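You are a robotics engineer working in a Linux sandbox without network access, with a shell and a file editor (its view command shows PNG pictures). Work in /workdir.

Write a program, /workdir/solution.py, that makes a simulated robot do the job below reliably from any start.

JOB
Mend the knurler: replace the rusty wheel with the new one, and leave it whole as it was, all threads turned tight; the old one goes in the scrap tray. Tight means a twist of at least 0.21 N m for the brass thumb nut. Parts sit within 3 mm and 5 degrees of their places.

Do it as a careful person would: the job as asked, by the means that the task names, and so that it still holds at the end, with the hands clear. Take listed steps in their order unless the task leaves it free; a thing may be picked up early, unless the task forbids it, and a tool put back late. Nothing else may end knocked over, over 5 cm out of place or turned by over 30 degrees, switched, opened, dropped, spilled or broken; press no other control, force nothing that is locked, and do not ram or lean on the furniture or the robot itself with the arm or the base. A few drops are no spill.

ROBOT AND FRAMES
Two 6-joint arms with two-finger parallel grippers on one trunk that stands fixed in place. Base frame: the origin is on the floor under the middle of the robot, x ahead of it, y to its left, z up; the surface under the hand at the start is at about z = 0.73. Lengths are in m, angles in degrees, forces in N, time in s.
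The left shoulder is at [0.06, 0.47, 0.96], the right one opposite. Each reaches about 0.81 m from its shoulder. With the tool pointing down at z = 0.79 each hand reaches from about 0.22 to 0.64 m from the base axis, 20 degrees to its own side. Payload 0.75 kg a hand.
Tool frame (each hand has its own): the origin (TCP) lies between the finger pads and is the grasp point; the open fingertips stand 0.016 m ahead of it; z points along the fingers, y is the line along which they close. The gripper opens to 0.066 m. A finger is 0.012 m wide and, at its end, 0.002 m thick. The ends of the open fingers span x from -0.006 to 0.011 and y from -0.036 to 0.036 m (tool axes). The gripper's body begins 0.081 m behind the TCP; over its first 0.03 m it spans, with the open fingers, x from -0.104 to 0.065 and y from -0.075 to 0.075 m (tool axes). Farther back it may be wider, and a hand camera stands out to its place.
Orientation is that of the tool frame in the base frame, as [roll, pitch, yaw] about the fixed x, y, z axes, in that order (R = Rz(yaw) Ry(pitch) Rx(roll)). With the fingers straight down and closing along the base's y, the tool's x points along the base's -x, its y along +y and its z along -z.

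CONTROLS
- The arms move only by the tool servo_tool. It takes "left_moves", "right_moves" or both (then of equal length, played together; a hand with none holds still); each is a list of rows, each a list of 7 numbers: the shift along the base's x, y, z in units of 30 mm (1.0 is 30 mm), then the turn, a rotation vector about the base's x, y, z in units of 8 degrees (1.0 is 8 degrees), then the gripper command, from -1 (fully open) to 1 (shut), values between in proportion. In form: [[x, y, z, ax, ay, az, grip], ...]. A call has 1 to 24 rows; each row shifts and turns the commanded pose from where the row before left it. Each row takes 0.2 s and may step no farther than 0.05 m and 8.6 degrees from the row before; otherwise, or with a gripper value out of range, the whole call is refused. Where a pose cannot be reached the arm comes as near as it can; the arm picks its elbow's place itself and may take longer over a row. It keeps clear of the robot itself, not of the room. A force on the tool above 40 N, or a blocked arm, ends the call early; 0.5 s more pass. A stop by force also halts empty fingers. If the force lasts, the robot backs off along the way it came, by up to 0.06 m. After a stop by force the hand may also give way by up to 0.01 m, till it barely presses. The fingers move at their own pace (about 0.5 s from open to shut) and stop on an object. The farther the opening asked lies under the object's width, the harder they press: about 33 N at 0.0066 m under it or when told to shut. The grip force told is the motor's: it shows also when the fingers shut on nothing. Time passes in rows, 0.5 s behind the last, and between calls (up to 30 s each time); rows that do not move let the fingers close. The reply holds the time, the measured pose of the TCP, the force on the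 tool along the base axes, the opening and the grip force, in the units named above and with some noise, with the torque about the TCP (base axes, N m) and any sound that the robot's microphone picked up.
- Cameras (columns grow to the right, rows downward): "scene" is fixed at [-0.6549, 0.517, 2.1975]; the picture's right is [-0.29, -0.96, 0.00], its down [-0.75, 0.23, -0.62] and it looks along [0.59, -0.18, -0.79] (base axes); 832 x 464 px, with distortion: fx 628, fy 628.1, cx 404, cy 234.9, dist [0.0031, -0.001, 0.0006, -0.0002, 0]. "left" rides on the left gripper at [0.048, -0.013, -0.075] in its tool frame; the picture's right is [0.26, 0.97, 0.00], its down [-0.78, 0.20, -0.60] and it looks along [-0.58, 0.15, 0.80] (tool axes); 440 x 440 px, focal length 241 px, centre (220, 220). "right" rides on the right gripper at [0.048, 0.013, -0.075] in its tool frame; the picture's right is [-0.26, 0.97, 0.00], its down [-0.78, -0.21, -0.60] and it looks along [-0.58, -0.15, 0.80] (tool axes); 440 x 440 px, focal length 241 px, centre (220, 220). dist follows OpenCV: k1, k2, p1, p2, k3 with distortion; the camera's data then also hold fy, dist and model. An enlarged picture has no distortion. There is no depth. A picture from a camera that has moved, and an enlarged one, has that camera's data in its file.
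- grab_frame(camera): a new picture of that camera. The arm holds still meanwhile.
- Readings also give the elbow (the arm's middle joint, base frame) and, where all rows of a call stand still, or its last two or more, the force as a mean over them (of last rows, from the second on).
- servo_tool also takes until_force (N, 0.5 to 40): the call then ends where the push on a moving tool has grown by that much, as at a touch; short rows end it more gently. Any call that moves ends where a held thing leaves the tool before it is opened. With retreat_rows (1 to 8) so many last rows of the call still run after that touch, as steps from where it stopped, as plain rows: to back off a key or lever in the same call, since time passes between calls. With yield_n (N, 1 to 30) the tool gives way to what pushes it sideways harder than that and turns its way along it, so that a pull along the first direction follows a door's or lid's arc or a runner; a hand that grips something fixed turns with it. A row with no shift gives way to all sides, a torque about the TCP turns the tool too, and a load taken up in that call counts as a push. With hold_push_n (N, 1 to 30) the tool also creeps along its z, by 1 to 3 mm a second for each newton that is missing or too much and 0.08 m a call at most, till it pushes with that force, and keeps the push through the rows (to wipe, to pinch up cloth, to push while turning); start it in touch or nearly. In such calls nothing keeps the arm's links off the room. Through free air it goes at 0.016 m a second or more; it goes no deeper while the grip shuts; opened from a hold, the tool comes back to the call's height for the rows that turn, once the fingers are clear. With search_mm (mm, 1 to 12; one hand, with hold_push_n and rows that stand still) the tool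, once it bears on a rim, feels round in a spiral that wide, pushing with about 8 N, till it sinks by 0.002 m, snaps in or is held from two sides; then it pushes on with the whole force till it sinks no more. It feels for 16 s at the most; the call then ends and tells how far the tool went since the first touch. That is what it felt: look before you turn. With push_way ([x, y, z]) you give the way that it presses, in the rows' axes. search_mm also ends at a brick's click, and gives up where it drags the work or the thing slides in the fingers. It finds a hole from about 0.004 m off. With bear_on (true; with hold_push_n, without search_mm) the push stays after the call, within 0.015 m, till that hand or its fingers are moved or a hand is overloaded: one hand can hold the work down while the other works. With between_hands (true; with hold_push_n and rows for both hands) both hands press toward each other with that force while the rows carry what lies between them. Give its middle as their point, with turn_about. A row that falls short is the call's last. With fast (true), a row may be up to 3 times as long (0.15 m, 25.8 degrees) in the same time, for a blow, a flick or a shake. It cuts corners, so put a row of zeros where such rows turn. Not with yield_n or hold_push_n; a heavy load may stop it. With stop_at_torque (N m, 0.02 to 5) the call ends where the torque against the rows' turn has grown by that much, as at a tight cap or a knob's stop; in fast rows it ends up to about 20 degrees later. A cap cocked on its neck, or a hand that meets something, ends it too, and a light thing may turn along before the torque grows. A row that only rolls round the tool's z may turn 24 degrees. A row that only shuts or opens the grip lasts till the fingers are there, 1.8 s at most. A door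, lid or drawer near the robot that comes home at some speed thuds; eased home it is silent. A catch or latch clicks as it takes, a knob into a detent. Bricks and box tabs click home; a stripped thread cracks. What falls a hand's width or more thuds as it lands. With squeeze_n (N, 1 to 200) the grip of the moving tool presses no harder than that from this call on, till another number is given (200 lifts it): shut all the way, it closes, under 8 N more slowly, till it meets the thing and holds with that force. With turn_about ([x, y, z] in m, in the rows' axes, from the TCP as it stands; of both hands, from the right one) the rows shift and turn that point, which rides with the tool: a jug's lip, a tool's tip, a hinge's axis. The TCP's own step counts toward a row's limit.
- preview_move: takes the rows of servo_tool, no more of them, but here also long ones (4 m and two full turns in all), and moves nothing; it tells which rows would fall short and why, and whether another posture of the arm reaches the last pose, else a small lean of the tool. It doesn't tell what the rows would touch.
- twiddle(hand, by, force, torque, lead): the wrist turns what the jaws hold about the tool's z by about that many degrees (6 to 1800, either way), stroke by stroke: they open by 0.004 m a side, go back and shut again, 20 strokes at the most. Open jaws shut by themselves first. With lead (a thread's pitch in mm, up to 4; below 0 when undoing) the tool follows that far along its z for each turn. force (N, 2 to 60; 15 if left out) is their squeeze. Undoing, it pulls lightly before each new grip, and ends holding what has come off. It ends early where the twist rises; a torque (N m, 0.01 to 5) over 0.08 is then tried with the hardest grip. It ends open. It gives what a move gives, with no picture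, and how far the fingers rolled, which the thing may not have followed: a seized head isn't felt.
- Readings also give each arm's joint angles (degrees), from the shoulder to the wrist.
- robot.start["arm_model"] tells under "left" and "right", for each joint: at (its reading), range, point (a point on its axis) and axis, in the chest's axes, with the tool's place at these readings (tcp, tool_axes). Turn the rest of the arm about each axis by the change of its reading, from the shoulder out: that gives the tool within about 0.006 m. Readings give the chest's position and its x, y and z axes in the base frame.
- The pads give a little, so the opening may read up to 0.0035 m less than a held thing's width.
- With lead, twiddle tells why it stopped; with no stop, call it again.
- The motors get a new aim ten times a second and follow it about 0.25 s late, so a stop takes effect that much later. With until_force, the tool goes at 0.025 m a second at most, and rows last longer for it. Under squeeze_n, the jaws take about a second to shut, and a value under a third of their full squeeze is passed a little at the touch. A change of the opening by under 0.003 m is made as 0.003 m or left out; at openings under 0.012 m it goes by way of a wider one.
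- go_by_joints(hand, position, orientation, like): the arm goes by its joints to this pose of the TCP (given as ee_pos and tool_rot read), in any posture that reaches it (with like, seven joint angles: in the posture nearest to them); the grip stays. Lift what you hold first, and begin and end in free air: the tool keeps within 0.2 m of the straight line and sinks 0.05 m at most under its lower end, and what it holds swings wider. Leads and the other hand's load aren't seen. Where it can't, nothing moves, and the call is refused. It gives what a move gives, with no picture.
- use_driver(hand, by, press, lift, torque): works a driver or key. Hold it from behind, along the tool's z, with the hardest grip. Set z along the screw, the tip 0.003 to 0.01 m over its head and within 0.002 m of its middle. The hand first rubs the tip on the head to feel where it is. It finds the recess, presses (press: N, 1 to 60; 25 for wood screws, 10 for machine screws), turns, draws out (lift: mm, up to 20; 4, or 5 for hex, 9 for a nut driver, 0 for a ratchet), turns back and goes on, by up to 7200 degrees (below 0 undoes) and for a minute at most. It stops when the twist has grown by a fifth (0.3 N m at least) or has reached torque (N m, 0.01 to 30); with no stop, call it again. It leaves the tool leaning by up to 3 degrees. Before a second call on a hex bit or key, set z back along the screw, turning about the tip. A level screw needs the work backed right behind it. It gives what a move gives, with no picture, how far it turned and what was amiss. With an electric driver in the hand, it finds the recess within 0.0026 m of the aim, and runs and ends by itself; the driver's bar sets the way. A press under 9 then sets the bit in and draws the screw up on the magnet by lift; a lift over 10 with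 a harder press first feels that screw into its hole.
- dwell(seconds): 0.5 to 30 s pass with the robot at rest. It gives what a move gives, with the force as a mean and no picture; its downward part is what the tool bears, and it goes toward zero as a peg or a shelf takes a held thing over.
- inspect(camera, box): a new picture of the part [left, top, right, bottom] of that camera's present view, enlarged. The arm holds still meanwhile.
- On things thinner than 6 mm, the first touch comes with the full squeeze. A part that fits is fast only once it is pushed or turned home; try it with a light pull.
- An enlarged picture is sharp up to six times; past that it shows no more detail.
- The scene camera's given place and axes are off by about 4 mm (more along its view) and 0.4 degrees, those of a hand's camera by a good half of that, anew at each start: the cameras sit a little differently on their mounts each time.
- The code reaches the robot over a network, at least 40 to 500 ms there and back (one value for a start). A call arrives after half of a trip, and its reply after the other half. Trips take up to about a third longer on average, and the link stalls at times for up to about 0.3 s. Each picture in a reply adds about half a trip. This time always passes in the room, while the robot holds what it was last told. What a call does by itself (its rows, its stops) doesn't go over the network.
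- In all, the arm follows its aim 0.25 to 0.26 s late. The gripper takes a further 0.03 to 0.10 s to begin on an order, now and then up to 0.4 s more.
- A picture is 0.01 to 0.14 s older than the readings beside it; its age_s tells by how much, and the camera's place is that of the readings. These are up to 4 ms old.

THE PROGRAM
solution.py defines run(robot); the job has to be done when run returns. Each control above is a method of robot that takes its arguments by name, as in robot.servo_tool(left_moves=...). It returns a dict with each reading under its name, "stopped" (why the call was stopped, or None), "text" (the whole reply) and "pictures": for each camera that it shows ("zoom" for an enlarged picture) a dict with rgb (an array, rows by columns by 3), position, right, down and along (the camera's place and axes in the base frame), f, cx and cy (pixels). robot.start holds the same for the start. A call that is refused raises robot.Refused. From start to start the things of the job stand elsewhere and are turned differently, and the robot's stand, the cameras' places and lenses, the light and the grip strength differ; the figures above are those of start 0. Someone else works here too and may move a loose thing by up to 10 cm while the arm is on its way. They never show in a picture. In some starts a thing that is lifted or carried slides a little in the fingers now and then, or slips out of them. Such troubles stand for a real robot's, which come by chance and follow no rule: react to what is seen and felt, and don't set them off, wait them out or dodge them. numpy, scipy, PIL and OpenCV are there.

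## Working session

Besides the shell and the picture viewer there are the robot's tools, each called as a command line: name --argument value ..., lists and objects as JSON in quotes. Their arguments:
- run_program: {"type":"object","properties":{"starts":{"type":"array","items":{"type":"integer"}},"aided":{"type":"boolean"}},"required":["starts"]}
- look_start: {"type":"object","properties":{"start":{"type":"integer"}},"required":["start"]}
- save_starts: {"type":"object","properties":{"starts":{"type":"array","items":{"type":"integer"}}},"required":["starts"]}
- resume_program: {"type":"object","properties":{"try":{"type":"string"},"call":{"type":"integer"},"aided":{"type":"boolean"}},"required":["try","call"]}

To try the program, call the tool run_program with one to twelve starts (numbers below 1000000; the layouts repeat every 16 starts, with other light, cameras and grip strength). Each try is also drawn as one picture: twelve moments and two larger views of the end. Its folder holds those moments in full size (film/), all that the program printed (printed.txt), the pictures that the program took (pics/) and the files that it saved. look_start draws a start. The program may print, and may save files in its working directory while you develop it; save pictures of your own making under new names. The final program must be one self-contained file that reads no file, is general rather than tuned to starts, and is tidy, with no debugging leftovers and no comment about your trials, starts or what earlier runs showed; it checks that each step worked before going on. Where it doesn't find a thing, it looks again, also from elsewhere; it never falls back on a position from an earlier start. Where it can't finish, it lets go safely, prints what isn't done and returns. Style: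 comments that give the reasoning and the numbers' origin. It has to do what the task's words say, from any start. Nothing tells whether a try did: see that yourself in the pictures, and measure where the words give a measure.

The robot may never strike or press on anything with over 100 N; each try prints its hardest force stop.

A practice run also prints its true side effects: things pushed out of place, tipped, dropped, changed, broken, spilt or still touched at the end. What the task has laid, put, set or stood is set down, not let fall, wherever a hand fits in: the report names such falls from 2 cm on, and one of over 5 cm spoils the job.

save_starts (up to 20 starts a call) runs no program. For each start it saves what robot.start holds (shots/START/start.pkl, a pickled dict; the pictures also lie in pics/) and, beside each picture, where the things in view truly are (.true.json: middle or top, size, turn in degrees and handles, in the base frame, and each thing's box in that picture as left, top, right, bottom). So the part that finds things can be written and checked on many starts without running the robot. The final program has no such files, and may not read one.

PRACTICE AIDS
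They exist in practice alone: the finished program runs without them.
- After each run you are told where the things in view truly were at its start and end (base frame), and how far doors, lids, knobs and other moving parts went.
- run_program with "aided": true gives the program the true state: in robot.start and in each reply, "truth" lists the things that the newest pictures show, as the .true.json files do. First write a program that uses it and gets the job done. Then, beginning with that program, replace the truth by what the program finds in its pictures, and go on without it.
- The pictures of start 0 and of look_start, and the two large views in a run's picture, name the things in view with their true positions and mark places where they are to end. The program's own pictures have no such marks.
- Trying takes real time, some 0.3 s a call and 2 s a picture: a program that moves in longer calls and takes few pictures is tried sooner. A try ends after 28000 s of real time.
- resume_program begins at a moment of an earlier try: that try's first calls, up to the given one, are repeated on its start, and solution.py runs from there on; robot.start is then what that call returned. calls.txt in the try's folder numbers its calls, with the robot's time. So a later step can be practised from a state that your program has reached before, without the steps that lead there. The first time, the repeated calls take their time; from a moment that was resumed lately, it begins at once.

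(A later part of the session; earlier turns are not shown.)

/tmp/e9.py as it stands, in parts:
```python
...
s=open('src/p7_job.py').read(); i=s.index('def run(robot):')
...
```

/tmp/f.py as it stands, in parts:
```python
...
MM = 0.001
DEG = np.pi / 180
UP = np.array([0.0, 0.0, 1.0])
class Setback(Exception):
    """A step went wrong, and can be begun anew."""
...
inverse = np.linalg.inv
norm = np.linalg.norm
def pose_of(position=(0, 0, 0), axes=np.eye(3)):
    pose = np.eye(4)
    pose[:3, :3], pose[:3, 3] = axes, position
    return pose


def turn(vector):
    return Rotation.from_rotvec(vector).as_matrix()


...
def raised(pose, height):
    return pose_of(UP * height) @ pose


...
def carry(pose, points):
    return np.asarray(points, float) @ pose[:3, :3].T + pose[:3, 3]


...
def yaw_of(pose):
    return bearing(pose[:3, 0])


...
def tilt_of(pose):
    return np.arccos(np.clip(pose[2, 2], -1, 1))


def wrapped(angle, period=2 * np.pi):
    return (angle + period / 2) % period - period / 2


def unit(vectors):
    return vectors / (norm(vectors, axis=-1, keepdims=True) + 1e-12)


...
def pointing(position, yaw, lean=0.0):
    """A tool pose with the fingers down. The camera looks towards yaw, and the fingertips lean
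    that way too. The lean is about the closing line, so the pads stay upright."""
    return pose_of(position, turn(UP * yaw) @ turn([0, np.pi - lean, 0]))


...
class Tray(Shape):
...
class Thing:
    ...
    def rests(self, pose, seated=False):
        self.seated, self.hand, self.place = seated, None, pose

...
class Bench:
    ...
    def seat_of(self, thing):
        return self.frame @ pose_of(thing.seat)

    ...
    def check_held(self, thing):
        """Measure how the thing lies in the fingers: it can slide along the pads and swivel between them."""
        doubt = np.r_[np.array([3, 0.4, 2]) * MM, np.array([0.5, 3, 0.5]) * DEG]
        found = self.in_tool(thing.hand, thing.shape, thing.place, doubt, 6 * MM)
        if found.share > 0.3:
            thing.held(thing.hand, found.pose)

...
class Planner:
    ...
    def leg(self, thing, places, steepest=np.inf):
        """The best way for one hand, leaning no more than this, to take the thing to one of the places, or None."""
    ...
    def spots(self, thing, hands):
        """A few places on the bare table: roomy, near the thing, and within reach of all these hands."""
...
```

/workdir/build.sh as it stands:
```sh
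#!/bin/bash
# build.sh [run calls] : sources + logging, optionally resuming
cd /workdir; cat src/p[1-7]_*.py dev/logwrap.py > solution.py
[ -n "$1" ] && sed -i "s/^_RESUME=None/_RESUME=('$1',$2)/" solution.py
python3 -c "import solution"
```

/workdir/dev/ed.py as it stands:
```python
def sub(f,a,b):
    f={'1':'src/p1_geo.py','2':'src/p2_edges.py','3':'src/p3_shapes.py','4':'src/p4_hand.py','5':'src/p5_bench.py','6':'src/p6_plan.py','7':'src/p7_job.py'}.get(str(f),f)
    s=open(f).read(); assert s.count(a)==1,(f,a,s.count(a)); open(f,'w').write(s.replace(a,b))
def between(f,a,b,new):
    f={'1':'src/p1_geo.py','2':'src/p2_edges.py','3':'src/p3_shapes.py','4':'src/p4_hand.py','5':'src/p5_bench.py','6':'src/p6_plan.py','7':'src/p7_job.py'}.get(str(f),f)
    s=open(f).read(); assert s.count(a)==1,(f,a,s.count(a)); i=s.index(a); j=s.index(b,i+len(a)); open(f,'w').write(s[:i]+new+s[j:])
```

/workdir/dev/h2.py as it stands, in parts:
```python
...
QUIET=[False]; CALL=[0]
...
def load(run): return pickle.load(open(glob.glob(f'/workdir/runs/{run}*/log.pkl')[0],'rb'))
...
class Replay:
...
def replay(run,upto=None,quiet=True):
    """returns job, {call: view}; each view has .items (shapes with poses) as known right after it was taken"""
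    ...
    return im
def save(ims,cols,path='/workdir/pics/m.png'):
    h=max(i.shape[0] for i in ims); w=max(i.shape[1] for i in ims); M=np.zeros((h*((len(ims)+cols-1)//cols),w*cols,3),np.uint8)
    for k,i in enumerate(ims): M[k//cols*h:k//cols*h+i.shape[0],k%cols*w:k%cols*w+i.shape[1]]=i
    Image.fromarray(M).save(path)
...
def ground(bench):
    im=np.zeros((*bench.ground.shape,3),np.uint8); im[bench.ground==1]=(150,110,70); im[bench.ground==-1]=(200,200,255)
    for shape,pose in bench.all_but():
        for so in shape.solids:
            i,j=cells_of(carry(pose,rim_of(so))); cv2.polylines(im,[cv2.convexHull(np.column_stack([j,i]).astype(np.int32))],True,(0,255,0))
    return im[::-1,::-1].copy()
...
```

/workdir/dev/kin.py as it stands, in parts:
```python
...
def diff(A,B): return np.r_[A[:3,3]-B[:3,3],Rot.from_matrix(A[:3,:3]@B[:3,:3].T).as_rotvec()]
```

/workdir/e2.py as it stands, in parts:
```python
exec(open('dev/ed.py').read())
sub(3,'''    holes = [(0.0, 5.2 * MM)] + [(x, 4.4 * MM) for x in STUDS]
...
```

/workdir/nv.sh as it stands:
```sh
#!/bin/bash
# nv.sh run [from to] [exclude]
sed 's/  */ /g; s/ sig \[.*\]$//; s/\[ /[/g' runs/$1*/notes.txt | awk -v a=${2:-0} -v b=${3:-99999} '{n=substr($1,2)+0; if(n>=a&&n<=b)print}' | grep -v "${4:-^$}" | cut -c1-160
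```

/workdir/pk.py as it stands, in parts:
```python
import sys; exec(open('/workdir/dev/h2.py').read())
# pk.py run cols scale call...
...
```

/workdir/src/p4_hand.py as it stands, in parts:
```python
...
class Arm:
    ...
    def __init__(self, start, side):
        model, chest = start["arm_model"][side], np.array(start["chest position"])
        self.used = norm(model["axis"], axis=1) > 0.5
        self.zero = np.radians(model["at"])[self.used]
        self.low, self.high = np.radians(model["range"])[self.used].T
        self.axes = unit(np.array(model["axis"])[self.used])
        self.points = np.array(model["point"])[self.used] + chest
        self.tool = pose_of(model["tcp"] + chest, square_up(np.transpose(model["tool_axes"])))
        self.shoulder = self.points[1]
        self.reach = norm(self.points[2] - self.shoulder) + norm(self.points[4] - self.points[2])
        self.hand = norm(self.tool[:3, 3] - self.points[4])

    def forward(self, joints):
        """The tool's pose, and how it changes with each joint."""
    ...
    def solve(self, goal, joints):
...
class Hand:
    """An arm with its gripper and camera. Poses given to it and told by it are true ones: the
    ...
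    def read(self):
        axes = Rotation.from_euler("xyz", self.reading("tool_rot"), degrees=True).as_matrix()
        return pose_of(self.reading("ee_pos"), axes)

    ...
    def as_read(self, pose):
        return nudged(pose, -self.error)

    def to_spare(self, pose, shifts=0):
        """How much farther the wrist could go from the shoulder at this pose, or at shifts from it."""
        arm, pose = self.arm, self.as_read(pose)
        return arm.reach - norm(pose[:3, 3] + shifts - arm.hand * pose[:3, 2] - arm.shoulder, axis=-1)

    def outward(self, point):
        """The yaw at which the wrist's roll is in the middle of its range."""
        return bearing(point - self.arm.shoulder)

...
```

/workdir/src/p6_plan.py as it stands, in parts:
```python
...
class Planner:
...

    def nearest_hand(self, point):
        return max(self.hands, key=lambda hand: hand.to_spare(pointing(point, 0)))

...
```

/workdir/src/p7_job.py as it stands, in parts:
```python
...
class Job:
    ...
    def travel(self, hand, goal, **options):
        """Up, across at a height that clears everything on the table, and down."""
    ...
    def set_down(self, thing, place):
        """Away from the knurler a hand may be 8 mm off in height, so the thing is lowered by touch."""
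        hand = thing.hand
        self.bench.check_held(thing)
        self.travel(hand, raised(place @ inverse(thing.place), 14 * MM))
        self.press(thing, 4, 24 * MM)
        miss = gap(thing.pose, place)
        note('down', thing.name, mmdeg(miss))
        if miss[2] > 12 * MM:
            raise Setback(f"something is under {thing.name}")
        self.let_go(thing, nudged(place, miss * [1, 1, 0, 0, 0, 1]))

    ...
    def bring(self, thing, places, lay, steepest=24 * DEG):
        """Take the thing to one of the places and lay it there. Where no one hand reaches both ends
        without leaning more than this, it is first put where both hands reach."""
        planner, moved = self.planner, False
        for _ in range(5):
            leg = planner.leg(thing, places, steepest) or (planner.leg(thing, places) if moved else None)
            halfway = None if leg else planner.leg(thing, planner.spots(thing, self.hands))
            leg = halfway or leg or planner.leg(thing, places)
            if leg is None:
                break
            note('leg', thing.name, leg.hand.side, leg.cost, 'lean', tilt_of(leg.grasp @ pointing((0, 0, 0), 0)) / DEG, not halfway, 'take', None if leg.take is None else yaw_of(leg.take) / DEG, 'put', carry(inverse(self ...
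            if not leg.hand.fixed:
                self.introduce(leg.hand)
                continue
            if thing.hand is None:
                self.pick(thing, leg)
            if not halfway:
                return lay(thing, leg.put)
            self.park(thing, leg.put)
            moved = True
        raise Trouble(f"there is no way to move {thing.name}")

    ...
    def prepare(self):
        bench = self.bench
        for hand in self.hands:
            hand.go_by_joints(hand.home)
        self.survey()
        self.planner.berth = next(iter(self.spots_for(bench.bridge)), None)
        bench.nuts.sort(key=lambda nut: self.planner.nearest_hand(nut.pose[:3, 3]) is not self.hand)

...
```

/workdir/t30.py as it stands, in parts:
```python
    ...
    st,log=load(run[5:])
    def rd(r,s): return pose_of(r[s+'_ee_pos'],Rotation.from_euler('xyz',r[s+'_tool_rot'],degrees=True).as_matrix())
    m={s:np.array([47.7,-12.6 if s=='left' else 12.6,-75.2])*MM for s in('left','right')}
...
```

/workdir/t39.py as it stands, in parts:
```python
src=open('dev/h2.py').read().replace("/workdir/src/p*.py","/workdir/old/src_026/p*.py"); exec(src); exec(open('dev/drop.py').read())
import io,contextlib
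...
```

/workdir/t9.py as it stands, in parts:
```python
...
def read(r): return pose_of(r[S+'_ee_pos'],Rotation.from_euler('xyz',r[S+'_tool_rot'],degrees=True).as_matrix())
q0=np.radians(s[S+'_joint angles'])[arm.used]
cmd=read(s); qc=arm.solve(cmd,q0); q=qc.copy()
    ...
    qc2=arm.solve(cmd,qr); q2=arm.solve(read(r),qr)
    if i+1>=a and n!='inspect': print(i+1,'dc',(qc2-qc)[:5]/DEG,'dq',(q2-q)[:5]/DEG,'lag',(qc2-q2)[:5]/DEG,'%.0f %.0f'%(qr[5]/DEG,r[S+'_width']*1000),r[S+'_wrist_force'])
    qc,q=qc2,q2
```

```bash
cd /workdir && cat > t60.py <<'E'
exec(open('/workdir/dev/h2.py').read())
log=load(sys.argv[1])[1]; side=sys.argv[4]
for i in range(int(sys.argv[2])-1,int(sys.argv[3])):
    n,k,r=log[i]
    if side+'_ee_pos' not in r: print(i+1,n); continue
    rows=np.array(k.get(side+'_moves',[[0]*7]))
    print(i+1,n[:5],len(rows),np.round(rows[:,:3].sum(0)*30),np.round(rows[:,3:6].sum(0)*8),r[side+'_ee_pos'],r[side+'_tool_rot'],'F',r[side+'_wrist_force'],'J',np.round(r[side+'_joint angles']).astype(int),str(r['stopped'])[:30], re.sub(r'\s+',' ',r['text'])[:0])
E
python3 t60.py 035_start213 144 158 right; ./nv.sh 035_start218 0 999 | grep -B7 -A3 "passed its limit\|the force on the tool" | cut -c1-140
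```

```text
144 servo 10 [ 0.  1. 96.] [ 1. -0.  0.] [0.2559, 0.0414, 0.8446] [178.9, 24.1, -90.3] F [0.8, 1.6, -6.3] J [ 65  33   0  87  17  40 -36] None 
145 servo 10 [291. -70.  -3.] [ -1.   0. -15.] [0.5444, -0.023, 0.8493] [178.4, 23.8, -105.5] F [-11.1, -9.2, -2.7] J [ 38  64   0  27  16  71 -40] None 
146 inspect
147 inspect
148 servo 2 [ 16.   2. -47.] [ 2. -1. -0.] [0.5636, -0.0155, 0.8397] [-179.0, 27.9, -104.7] F [-27.6, -19.9, 6.7] J [ 38  68   0  22  17  68 -41] None 
149 servo 11 [0. 0. 0.] [0. 0. 0.] [0.5646, -0.0149, 0.8521] [-178.5, 28.3, -104.1] F [-24.8, -19.3, 4.9] J [ 37  68   0  21  17  69 -41] None 
150 go_by 1 [0 0 0] [0 0 0] [0.5374, -0.0388, 0.7669] [176.0, 21.2, -106.3] F [-11.2, -8.5, -1.2] J [ 37  67   0  36  18  63 -43] stopped (right hand): the forc 
151 servo 4 [ 2.  1. 95.] [ 1. -1. -0.] [0.5436, -0.0347, 0.8615] [176.6, 21.7, -106.0] F [-10.1, -8.4, -2.8] J [ 37  65   0  22  16  77 -39] None 
152 go_by 1 [0 0 0] [0 0 0] [0.5251, -0.0503, 0.8389] [175.1, 19.1, -106.5] F [12.6, 10.1, -5.0] J [ 37  58   0  41  16  70 -41] None 
153 servo 1 [ 1.  1. 23.] [ 1. -1. -0.] [0.5239, -0.0505, 0.858] [175.2, 19.4, -106.0] F [10.8, 7.9, -3.7] J [ 37  56   0  40  16  72 -41] None 
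154 servo 8 [ 25.  26. -20.] [  1.  -3. -61.] [0.5528, -0.0274, 0.8522] [177.2, 22.1, -166.2] F [-11.3, -11.1, -2.3] J [44 62  0 30 -9 68 32] None 
155 inspect
156 inspect
157 servo 3 [ -8.  -2. -81.] [-1.  1.  0.] [0.5447, -0.0312, 0.7776] [177.4, 21.5, -166.1] F [-5.2, -4.9, -0.5] J [ 45  64   0  41 -10  56  35] None 
158 servo 11 [0. 0. 0.] [0. 0. 0.] [0.5452, -0.0297, 0.766] [177.3, 22.0, -166.0] F [-6.3, -6.6, 3.8] J [ 45  65   0  41 -11  54  35] None 
[132] SETBACK the left hand was stopped: stopped in row 7 (left hand): the held thing left the tool; the commanded pose is now the measured 
[136] fix left True False 0.652 112 err [-4.34 -0.16 -2.33 -0.06 -4.21 -5.82]
[137] check the bridge Bridge 0.9349 368 [4. 4.8 -40.44 -3.86 9.31 3.96]
[137] leg the bridge left 3.595 lean 0 True take -84.94 put [-97.78 -124.13 -0. ] -89.81
[140] check the bridge Bridge 0.9172 340 [-1.41 -3.29 -0.13 -0.12 0.33 0.53]
[146] grip the bridge left 0.0325 [0.65 -0. 0.06 0. -3.63 0. ] 32.9
[147] lifted 0.0317 [0.17 -2.93 20.83 -1.29 -1.28 -0.23] [7.5, -5.3, -13.0]
[149] SETBACK the left hand was stopped: stopped in row 2 (left hand): the force on the tool passed its limit at 40 N (the readings are from
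[150] leg the bridge left 0.2526 lean 3.628 True take None put [-97.78 -124.13 -0. ] -89.81
[153] held the bridge 0.2227 48 [0.21 0.07 1.5 -0.05 -0.27 0.78]
[155] press 4 {} None [0.1, -1.4, 3.5] 0.0317
--
[346] lifted 0.0281 [-0.96 0.28 1.2 0.25 0.09 0.15] [0.3, 0.4, -4.4]
[348] fix left False True 0.6699 176 err [-6.37 -0.13 -2.68 -0.66 -5.35 -5.53]
[349] held a thumb nut 0.7995 55 [-0.59 0.04 -0.18 0.11 -0.19 -0.02]
[351] fix left False True 0.8122 186 err [-6.98 0.26 -2.52 -0.51 -5.6 -5.46]
[351] close [-0.51 0.45 0.15 0.14 -0.26 0.09]
[356] lined T [-0.52 0.08 1.78 -0.42 0.78 0.17]
[357] peck [1.2 -1.14 0.2 -1.02 0.18 0.3 ] [5.6, -5.4, 8.8]
[358] SETBACK the left hand was stopped: stopped in row 2 (left hand): the force on the tool passed its limit at 40 N (the readings are from
[360] leg a thumb nut left 0.04811 lean 8.827 True take None put [-147.45 -23.96 -0. ] -30
[364] held a thumb nut 0.8977 60 [0.79 -0.01 0.76 0.01 1.94 -0. ]
[366] press 4 {} None [-1.9, 1.3, 10.3] 0.0281
```

```bash
cd /workdir && python3 t60.py 035_start218 350 361 left; python3 t60.py 035_start218 146 151 left; cat > t61.py <<'E'
exec(open('/workdir/dev/h2.py').read())
job=Job(Replay('035_start213')); h=job.hands[1]; a=h.arm
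print(np.degrees(a.low),np.degrees(a.high),a.reach)
for e in (15,20,22,25,30,35,40,50):
    j=np.radians([38,68,e,17,68,-41]); print(e,'spare %.1f'%(h.to_spare(a.forward(j)[0])/MM))
for f in sorted(glob.glob('runs/03[25]_start*/log.pkl')):
    st,log=pickle.load(open(f,'rb')); out=[]
    for side in ('left','right'):
        E=[(r[side+'_joint angles'][3],i+1,norm(r[side+'_wrist_force'])) for i,(n,k,r) in enumerate(log) if side+'_ee_pos' in r and (side+'_moves' in k or k.get('hand')==side)]
        if E: out.append('%s min elbow %.0f @%d maxF %.0f'%(side[0],*min(E)[:2],max(e[2] for e in E)))
    print(f[5:17],*out,sep=' | ')
E
python3 t61.py
```

```text
350 servo 1 [ 10.   6. -19.] [ 0.  2. -0.] [0.4851, 0.0385, 0.8331] [-174.8, 7.9, 96.7] F [-10.1, 7.8, 0.4] J [ 42  64   0  27   9  86 -42] None 
351 inspect
352 servo 2 [ -6.  -2. -13.] [-0.  1. -1.] [0.4798, 0.0384, 0.8211] [-173.5, 7.9, 96.3] F [-7.2, 6.3, 0.7] J [ 42  64   0  29  10  85 -43] None 
353 servo 2 [ 4. -4. 14.] [-1. -1.  0.] [0.4834, 0.0356, 0.8253] [-174.2, 8.9, 96.1] F [3.0, -2.6, -1.6] J [ 42  64   0  28  10  85 -43] None 
354 servo 1 [-3.  2. -6.] [1. 1. 0.] [0.4813, 0.0362, 0.827] [-173.6, 8.5, 96.0] F [-7.5, 6.5, -0.3] J [ 42  65   0  27  10  86 -43] None 
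355 servo 1 [ 1. -0. -2.] [-0. -0.  0.] [0.4809, 0.0371, 0.8204] [-173.7, 8.5, 96.3] F [0.3, 0.6, 0.3] J [ 42  64   0  30  10  84 -43] None 
356 servo 1 [ 2. -2.  6.] [-1. -1.  0.] [0.4813, 0.0363, 0.8225] [-173.7, 8.4, 96.6] F [-6.6, 7.6, -2.6] J [ 42  64   0  29  10  85 -42] None 
357 servo 3 [ -2.   3. -18.] [ 1.  1. -0.] [0.4828, 0.0353, 0.8209] [-174.3, 9.0, 96.7] F [5.6, -5.4, 8.8] J [ 42  64   0  30  10  83 -42] None 
358 servo 2 [ 2. -2. 13.] [-1. -1. -0.] [0.4807, 0.0357, 0.821] [-174.1, 8.3, 96.3] F [-4.7, 4.7, -2.1] J [ 43  64   0  29  10  84 -42] stopped in row 2 (left hand):  
359 servo 2 [ 1. -1. 41.] [-1. -1.  0.] [0.4811, 0.0342, 0.8518] [-174.1, 8.9, 96.4] F [9.7, -8.4, -2.2] J [ 43  64   0  24  10  89 -41] None 
360 go_by 1 [0 0 0] [0 0 0] [0.4627, 0.0514, 0.8333] [-172.1, 6.5, 96.7] F [7.8, -8.0, -1.6] J [ 43  57   0  41  10  82 -43] None 
361 servo 1 [ 1. -1. 29.] [-1. -1.  0.] [0.4642, 0.0502, 0.8614] [-172.8, 7.3, 96.3] F [1.8, -0.5, -2.6] J [ 43  55   0  40  10  85 -42] None 
146 servo 2 [-2.  2. -9.] [1. 1. 0.] [0.486, 0.0898, 0.8127] [-175.6, -0.7, 101.7] F [1.8, -2.5, -0.3] J [ 41  59   0  42   3  83 -38] None 
147 servo 5 [ 1. -1. 49.] [-1. -1.  0.] [0.4849, 0.0936, 0.8315] [-174.7, -2.1, 101.5] F [7.5, -5.3, -13.0] J [ 40  58   0  39   3  88 -38] None 
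148 servo 1 [-1.  1. 21.] [-0.  0. -0.] [0.485, 0.0974, 0.8398] [-174.3, -3.0, 101.6] F [10.1, -4.6, -18.9] J [ 40  59   0  37   3  91 -38] None 
149 servo 6 [-132.   88.   -6.] [ 2. -1. -6.] [0.4836, 0.0997, 0.8477] [-175.2, -2.4, 101.3] F [-8.8, 8.2, -0.3] J [ 40  56   0  41   2  89 -38] stopped in row 2 (left hand):  
150 go_by 1 [0 0 0] [0 0 0] [0.4812, 0.1025, 0.8476] [-174.5, -3.3, 101.3] F [0.3, 0.0, 0.8] J [ 40  56   0  41   2  90 -38] None 
151 servo 6 [-129.   83.    5.] [ 1. -1. -6.] [0.3514, 0.1859, 0.8484] [-175.6, -4.3, 95.9] F [4.9, -5.0, -3.7] J [ 44  24   0  99   1  63 -40] None 
[-175. -104.    2. -175. -105. -175.] [175.  70. 178. 175. 126. 175.] 0.6059181442323375
15 spare 0.3
20 spare 1.8
22 spare 2.7
25 spare 4.4
30 spare 8.1
35 spare 13.0
40 spare 19.0
50 spare 34.4
032_start81/ | l min elbow 59 @3 maxF 19 | r min elbow 34 @114 maxF 18
032_start82/ | l min elbow 40 @167 maxF 19 | r min elbow 31 @205 maxF 22
032_start83/ | l min elbow 29 @134 maxF 15 | r min elbow 44 @258 maxF 20
032_start84/ | l min elbow 42 @198 maxF 20 | r min elbow 46 @213 maxF 22
032_start85/ | l min elbow 41 @368 maxF 21 | r min elbow 38 @127 maxF 14
032_start86/ | l min elbow 59 @3 maxF 9 | r min elbow 42 @106 maxF 10
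032_start87/ | l min elbow 60 @3 maxF 9 | r min elbow 39 @47 maxF 20
032_start88/ | l min elbow 54 @312 maxF 21 | r min elbow 36 @116 maxF 14
032_start90/ | l min elbow 26 @319 maxF 22 | r min elbow 13 @171 maxF 18
032_start92/ | l min elbow 40 @136 maxF 18 | r min elbow 49 @180 maxF 18
032_start94/ | l min elbow 40 @104 maxF 17 | r min elbow 31 @232 maxF 22
032_start96/ | l min elbow 60 @3 maxF 28 | r min elbow 126 @2 maxF 4
035_start208 | l min elbow 47 @228 maxF 25 | r min elbow 44 @180 maxF 12
035_start209 | l min elbow 60 @172 maxF 18 | r min elbow 32 @115 maxF 19
035_start210 | l min elbow 41 @184 maxF 18 | r min elbow 30 @211 maxF 23
035_start211 | l min elbow 32 @139 maxF 17 | r min elbow 36 @172 maxF 23
035_start212 | l min elbow 42 @148 maxF 18 | r min elbow 47 @179 maxF 20
035_start213 | l min elbow 43 @349 maxF 21 | r min elbow 21 @149 maxF 35
035_start214 | l min elbow 37 @155 maxF 18 | r min elbow 48 @173 maxF 16
035_start215 | l min elbow 44 @8 maxF 11 | r min elbow 38 @231 maxF 18
035_start216 | l min elbow 31 @119 maxF 19 | r min elbow 46 @12 maxF 10
035_start217 | l min elbow 41 @151 maxF 19 | r min elbow 49 @178 maxF 20
035_start218 | l min elbow 24 @359 maxF 22 | r min elbow 32 @201 maxF 16
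035_start219 | l min elbow 42 @136 maxF 17 | r min elbow 48 @185 maxF 20
```

```bash
cd /workdir && cat > t62.py <<'E'
exec(open('/workdir/dev/h2.py').read())
for f in sorted(glob.glob('runs/0[23][2559]_start*/log.pkl')):
    st,log=pickle.load(open(f,'rb')); out=[]
    for side in ('left','right'):
        E=[(i+1,r[side+'_joint angles'][1],r[side+'_joint angles'][3],r[side+'_ee_pos'][2]) for i,(n,k,r) in enumerate(log) if side+'_ee_pos' in r and (side+'_moves' in k or k.get('hand')==side) and r[side+'_joint angles'][1]>65.5]
        if E: out.append(side[0]+' '+' '.join('%d:%.1f/%.0f/%.3f'%e for e in E[:9]))
    if out: print(f[5:17],int(f.split('start')[1].split('/')[0])%16,*out)
E
python3 t62.py
```

```text
025_start40/ 8 l 122:70.1/26/0.778 123:70.5/28/0.766 124:70.6/29/0.760
032_start83/ 3 l 148:66.1/36/0.769
032_start90/ 10 r 169:69.7/26/0.777 170:70.0/27/0.773 171:70.1/13/0.842 177:66.6/33/0.775 178:67.5/33/0.766 179:67.5/33/0.765
035_start211 3 r 170:65.7/40/0.748 171:65.7/40/0.747
035_start213 5 r 148:67.9/22/0.840 149:67.7/21/0.852 150:67.1/36/0.767
035_start216 8 l 116:65.9/37/0.766 117:67.6/35/0.757 118:67.6/36/0.756
035_start218 10 r 201:66.4/32/0.828 202:68.9/34/0.793 204:65.7/40/0.797 206:69.0/40/0.764 207:69.3/39/0.767 208:70.1/38/0.759 209:70.3/38/0.760 210:70.1/38/0.760
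```

```bash
cd /workdir && python3 - <<'E'
exec(open('dev/ed.py').read())
sub(4,'''        self.reach = norm(self.points[2] - self.shoulder) + norm(self.points[4] - self.points[2])
        self.hand = norm(self.tool[:3, 3] - self.points[4])
''','''        self.upper, self.fore, self.hand = norm(np.diff([*self.points[[1, 2, 4]], self.tool[:3, 3]], axis=0), axis=1)
        # The upper arm's slope at the shoulder's stop.
        self.droop = np.arcsin(UP @ turn(self.axes[1] * (self.high - self.zero)[1]) @ unit(self.points[2] - self.shoulder))
''')
between(4,'''        """How much farther the wrist could go from the shoulder''','''    def outward''','''        """How much farther the wrist could reach out at this pose, or at shifts from it."""
        arm, pose = self.arm, self.as_read(pose)
        wrist = pose[:3, 3] + shifts - arm.hand * pose[:3, 2] - arm.shoulder
        # Wrist and elbow in the arm's upright plane, with the upper arm pointing as near to the wrist as it can.
        wrist = norm(wrist[..., :2], axis=-1) + 1j * wrist[..., 2]
        elbow = arm.upper * np.exp(1j * np.maximum(np.angle(wrist), arm.droop))
        return arm.fore - abs(wrist - elbow)

''')
E
grep -n "\.reach" src/*.py; cat > t63.py <<'E'
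import os
os.environ['SRC']='/workdir/old/src_035'
exec(open('/workdir/dev/h2.py').read())
QUIET[0]=True
old_spare=Hand.to_spare
def new_spare(self,pose,shifts=0):
    arm, pose = self.arm, self.as_read(pose)
    up,fore=norm(arm.points[2]-arm.shoulder),norm(arm.points[4]-arm.points[2])
    droop=np.arcsin(UP @ turn(arm.axes[1] * (arm.high - arm.zero)[1]) @ unit(arm.points[2] - arm.shoulder))
    wrist = pose[:3, 3] + shifts - arm.hand * pose[:3, 2] - arm.shoulder
    wrist = norm(wrist[..., :2], axis=-1) + 1j * wrist[..., 2]
    return fore-abs(wrist-up*np.exp(1j * np.maximum(np.angle(wrist), droop)))
def desc(l,thing):
    if l is None: return 'none'
    h=l.hand; J=[np.degrees(h.arm.solve(h.as_read(p@inverse(l.grasp)),np.r_[h.outward(p[:3,3]),np.radians([50,60,0,60]),wrapped(h.outward(p[:3,3])-yaw_of(p@inverse(l.grasp))-np.pi)]))[1] for p in (l.take,l.put)]
    return '%s c%.0f lean%.0f J2 %.0f/%.0f'%(h.side[0],l.cost,tilt_of(l.grasp@pointing((0,0,0),0))/DEG,*J)
for run in sys.argv[1:]:
    Hand.to_spare=old_spare
    job=Job(Replay(run)); job.prepare(); b=job.bench; P=job.planner
    for t in (*b.nuts,b.bridge): t.seated=False; t.place=None
    for f in (old_spare,new_spare):
        Hand.to_spare=f; b.old.rests(b.seat_of(b.old),True); out=[]
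        for offs in ([(0,0)],[(x,y) for x in (-8,0,8) for y in (-16,0,16)]):
            b.old.rests(b.seat_of(b.old),True)
            places=[b.tray.pose@pose_of([x*MM,y*MM,Tray.floor]) for x,y in offs]
            l=P.leg(b.old,places,24*DEG); s=desc(l,b.old)
            if l is None:
                h=P.leg(b.old,P.spots(b.old,job.hands)); b.old.rests(h.put); l=P.leg(b.old,places,24*DEG) or P.leg(b.old,places); s='via '+desc(l,b.old)
            out.append(s+(' at %s'%np.round(carry(inverse(b.tray.pose),l.put[:3,3])[:2]/MM) if l and len(offs)>1 else ''))
        print(run[-3:],f.__name__[:3],' | '.join(out),flush=True)
E
python3 t63.py 035_start213 035_start218 035_start216 035_start211 035_start210 035_start219 035_start215 035_start209
```

```text
213 to_ via r c21 lean20 J2 58/68 | via r c18 lean16 J2 61/66 at [ -0. -16.]
213 new via r c22 lean24 J2 55/66 | via r c18 lean16 J2 61/66 at [ -0. -16.]
218 to_ via r c5 lean6 J2 48/67 | via r c5 lean6 J2 48/67 at [0. 0.]
218 new via r c5 lean9 J2 47/64 | via r c5 lean9 J2 47/64 at [0. 0.]
216 to_ l c6 lean12 J2 36/64 | l c5 lean12 J2 36/64 at [8. 0.]
216 new r c6 lean16 J2 61/32 | l c5 lean12 J2 36/64 at [8. 0.]
211 to_ r c0 lean0 J2 46/31 | r c0 lean0 J2 46/32 at [8. 0.]
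211 new r c0 lean0 J2 46/31 | r c0 lean0 J2 46/32 at [8. 0.]
210 to_ r c6 lean16 J2 60/34 | r c6 lean16 J2 60/34 at [8. 0.]
210 new r c6 lean16 J2 60/34 | r c6 lean16 J2 60/34 at [8. 0.]
219 to_ r c6 lean0 J2 56/47 | r c2 lean0 J2 56/48 at [8. 0.]
219 new r c6 lean0 J2 56/47 | r c2 lean0 J2 56/48 at [8. 0.]
215 to_ r c1 lean0 J2 51/39 | r c1 lean0 J2 51/39 at [-8.  0.]
215 new r c1 lean0 J2 51/39 | r c1 lean0 J2 51/39 at [-8.  0.]
209 to_ r c3 lean3 J2 62/37 | r c3 lean3 J2 62/36 at [-8.  0.]
209 new r c3 lean3 J2 62/37 | r c3 lean3 J2 62/36 at [-8.  0.]
```

```bash
cd /workdir && for s in 213 212; do ./nv.sh 035_start$s 0 999 | grep -B5 "wrung" | cut -c1-100; done; cat > t64.py <<'E'
exec(open('/workdir/dev/h2.py').read())
log=load(sys.argv[1])[1]
for c in sys.argv[2:]:
  for i in range(int(c)-5,int(c)+1):
    n,k,r=log[i]; side=[s for s in ('left','right') if s+'_moves' in k]
    if not side: continue
    side=side[0]; rows=np.array(k[side+'_moves'])
    print(i+1,len(rows),np.round(rows[:,5].sum()*8),'J6',r[side+'_joint angles'][-1],'T',r[side+'_torque'],'F',r[side+'_wrist_force'],'w',r[side+'_width'],'t',r['clock'],str(r['stopped'])[:110])
E
python3 t64.py 035_start213 $(grep wrung runs/035_start213/notes.txt | sed 's/\[\([0-9]*\)\].*/\1/')
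```

```text
[276] stroke False 1.244 0.029 -159.6
[278] regrip [0.96 0.13 -1.72 -0. -0.07 0.19]
[281] stroke True 0.3556 0.0282 -157.4
[281] met -157.4
[284] regrip [-0.24 0.53 -1.16 0.39 0.35 -0.32]
[286] wrung 0.3 -0.9582
--
[331] stroke False 1.244 0.029 -160.3
[333] regrip [0.6 -0.28 1.95 -0.15 -0.16 -0.2 ]
[336] stroke True 0.3556 0.0282 -152.7
[336] met -152.7
[340] regrip [0.6 -0.88 -1.79 -0.29 0.63 -0.12]
[342] wrung 0.3 -2.249
[221] stroke False 1.244 0.0284 -162
[222] regrip [0.17 -0.74 0.08 0.3 -0.03 -2.34]
[225] stroke True 0.3556 0.0281 -152.3
[225] met -152.3
[228] regrip [-0.13 -0.34 -1.46 -0.01 0.31 0. ]
[230] wrung 0.3 -20.35
--
[291] regrip [-0.73 1.1 -2.26 0.24 0.25 -1.55]
[293] stroke True -0.5333 0.029 129.4
[293] met 129.4
[296] regrip [-0.23 -0.7 -0.16 0.17 0.11 -0.18]
[299] regrip [0.17 -0.7 -0.06 0.46 0.12 -1.27]
[301] wrung 0.23 -7.381
282 10 175.0 J6 17.8 T [-0.02, 0.07, -0.03] F [5.1, -4.2, -1.9] w 0.0432 t 501.0 None
283 1 1.0 J6 18.5 T [-0.03, -0.04, -0.13] F [-4.2, 4.5, 0.5] w 0.0432 t 501.8 None
284 1 0.0 J6 19.0 T [-0.01, 0.06, -0.01] F [0.8, 0.6, -0.8] w 0.0432 t 502.8 None
285 2 -0.0 J6 19.1 T [-0.18, 0.11, -0.07] F [1.0, 0.2, 0.0] w 0.0285 t 504.5 None
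286 24 -34.0 J6 17.0 T [-0.06, -0.12, -0.12] F [-2.1, 0.8, 0.1] w 0.0285 t 506.2 stopped in row 5 (left hand): the torque grew by the amount asked; the commanded pose is now the measured one
287 2 0.0 J6 18.0 T [-0.03, -0.05, 0.01] F [-1.0, 0.1, -0.4] w 0.0434 t 507.4 None
338 2 1.0 J6 19.1 T [-0.1, -0.04, -0.09] F [-0.2, 0.7, -3.0] w 0.043 t 623.5 None
339 2 0.0 J6 19.2 T [-0.01, 0.1, -0.04] F [8.7, -7.7, -1.8] w 0.043 t 624.6 None
340 2 -0.0 J6 19.2 T [-0.02, -0.09, 0.02] F [-0.8, 1.2, -2.7] w 0.043 t 625.7 None
341 2 0.0 J6 19.2 T [0.01, 0.05, 0.05] F [2.1, -1.8, -0.1] w 0.0288 t 627.5 None
342 24 -34.0 J6 15.7 T [-0.07, 0.12, -0.1] F [0.5, 0.2, -0.1] w 0.0288 t 629.4 stopped in row 5 (left hand): the torque grew by the amount asked; the commanded pose is now the measured one
343 2 0.0 J6 16.0 T [-0.05, 0.01, -0.08] F [-0.3, 0.0, 0.9] w 0.0429 t 630.6 None
```

```bash
cd /workdir && python3 - <<'E'
exec(open('dev/ed.py').read())
sub(7,'''        self.bench.check_held(thing)
        self.travel(hand, raised(place @ inverse(thing.place), 14 * MM))
''','''        self.bench.check_held(thing)
        goal = place @ inverse(thing.place)
        if hand.to_spare(goal) < 1 * MM:
            raise Setback(f"the place for {thing.name} is out of reach")
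        self.travel(hand, raised(goal, 14 * MM))
''')
sub(7,"planner.leg(thing, planner.spots(thing, self.hands))\n            leg = halfway","planner.stopover(thing, places)\n            leg = halfway")
sub(6,'''    def nearest_hand(self, point):''','''    def stopover(self, thing, places):
        """The first of the best two legs to one of the places by way of a spot on the table, or None."""
        legs, parked = [], copy.copy(thing)
        for spot in self.spots(thing, self.hands):
            parked.rests(spot)
            first, second = self.leg(thing, [spot]), self.leg(parked, places)
            if first and second:
                legs.append(first._replace(cost=first.cost + second.cost))
        return min(legs, key=lambda leg: leg.cost, default=None)

    def nearest_hand(self, point):''')
E
cat > t65.py <<'E'
import os
os.environ['SRC']='/workdir/old/src_035'
exec(open('/workdir/dev/h2.py').read())
job,V=replay('035_start218',158); b=job.bench
N={}; exec(''.join(open(f).read() for f in sorted(glob.glob('/workdir/src/p*.py'))),N)
Planner.stopover=N['Planner'].stopover; Hand.to_spare=N['Hand'].to_spare
for h in job.hands: h.arm=N['Arm'](h.link.robot.start,h.side); print(h.arm.upper,h.arm.fore,h.arm.hand,np.degrees(h.arm.droop))
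P=job.planner; places=[raised(b.tray.pose,Tray.floor)]
print([np.round(s[:2,3]/MM) for s in P.spots(b.old,job.hands)]); t=time.time(); l=P.stopover(b.old,places); print(l.cost,l.put[:2,3],time.time()-t)
t=time.time(); l=P.stopover(b.new,[b.seat_of(b.new)]); print(l.cost,l.put[:2,3],time.time()-t)
Image.fromarray(cv2.resize(ground(b),None,fx=1.5,fy=1.5)).save('pics/m.png')
E
python3 t65.py
```

```text
Trying again: the left hand was stopped: stopped in row 7 (left hand): the held thing left the tool; the commanded pose is now the measured one
Trying again: the left hand was stopped: stopped in row 2 (left hand): the force on the tool passed its limit at 40 N (the readings are from after the stop); the commanded pose is now the measured one
replay ended: End('end') 158
0.305874402328799 0.300030815084051 0.19974068188528846 8.777837484298187
0.3058802053092027 0.30001698285263784 0.19974688983811464 8.78038843338684
[array([280., 190.]), array([300., 280.]), array([560.,  50.]), array([570.,  80.]), array([560., 150.]), array([310., 310.])]
23.665370550177187 [0.28 0.19] 1.7346794605255127
4.034694711725328 [0.31 0.31] 1.411942720413208
```

```bash
cd /workdir && ./build.sh && rm -rf old/src_036 && cp -r src old/src_036
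```

```text
(no output)
```

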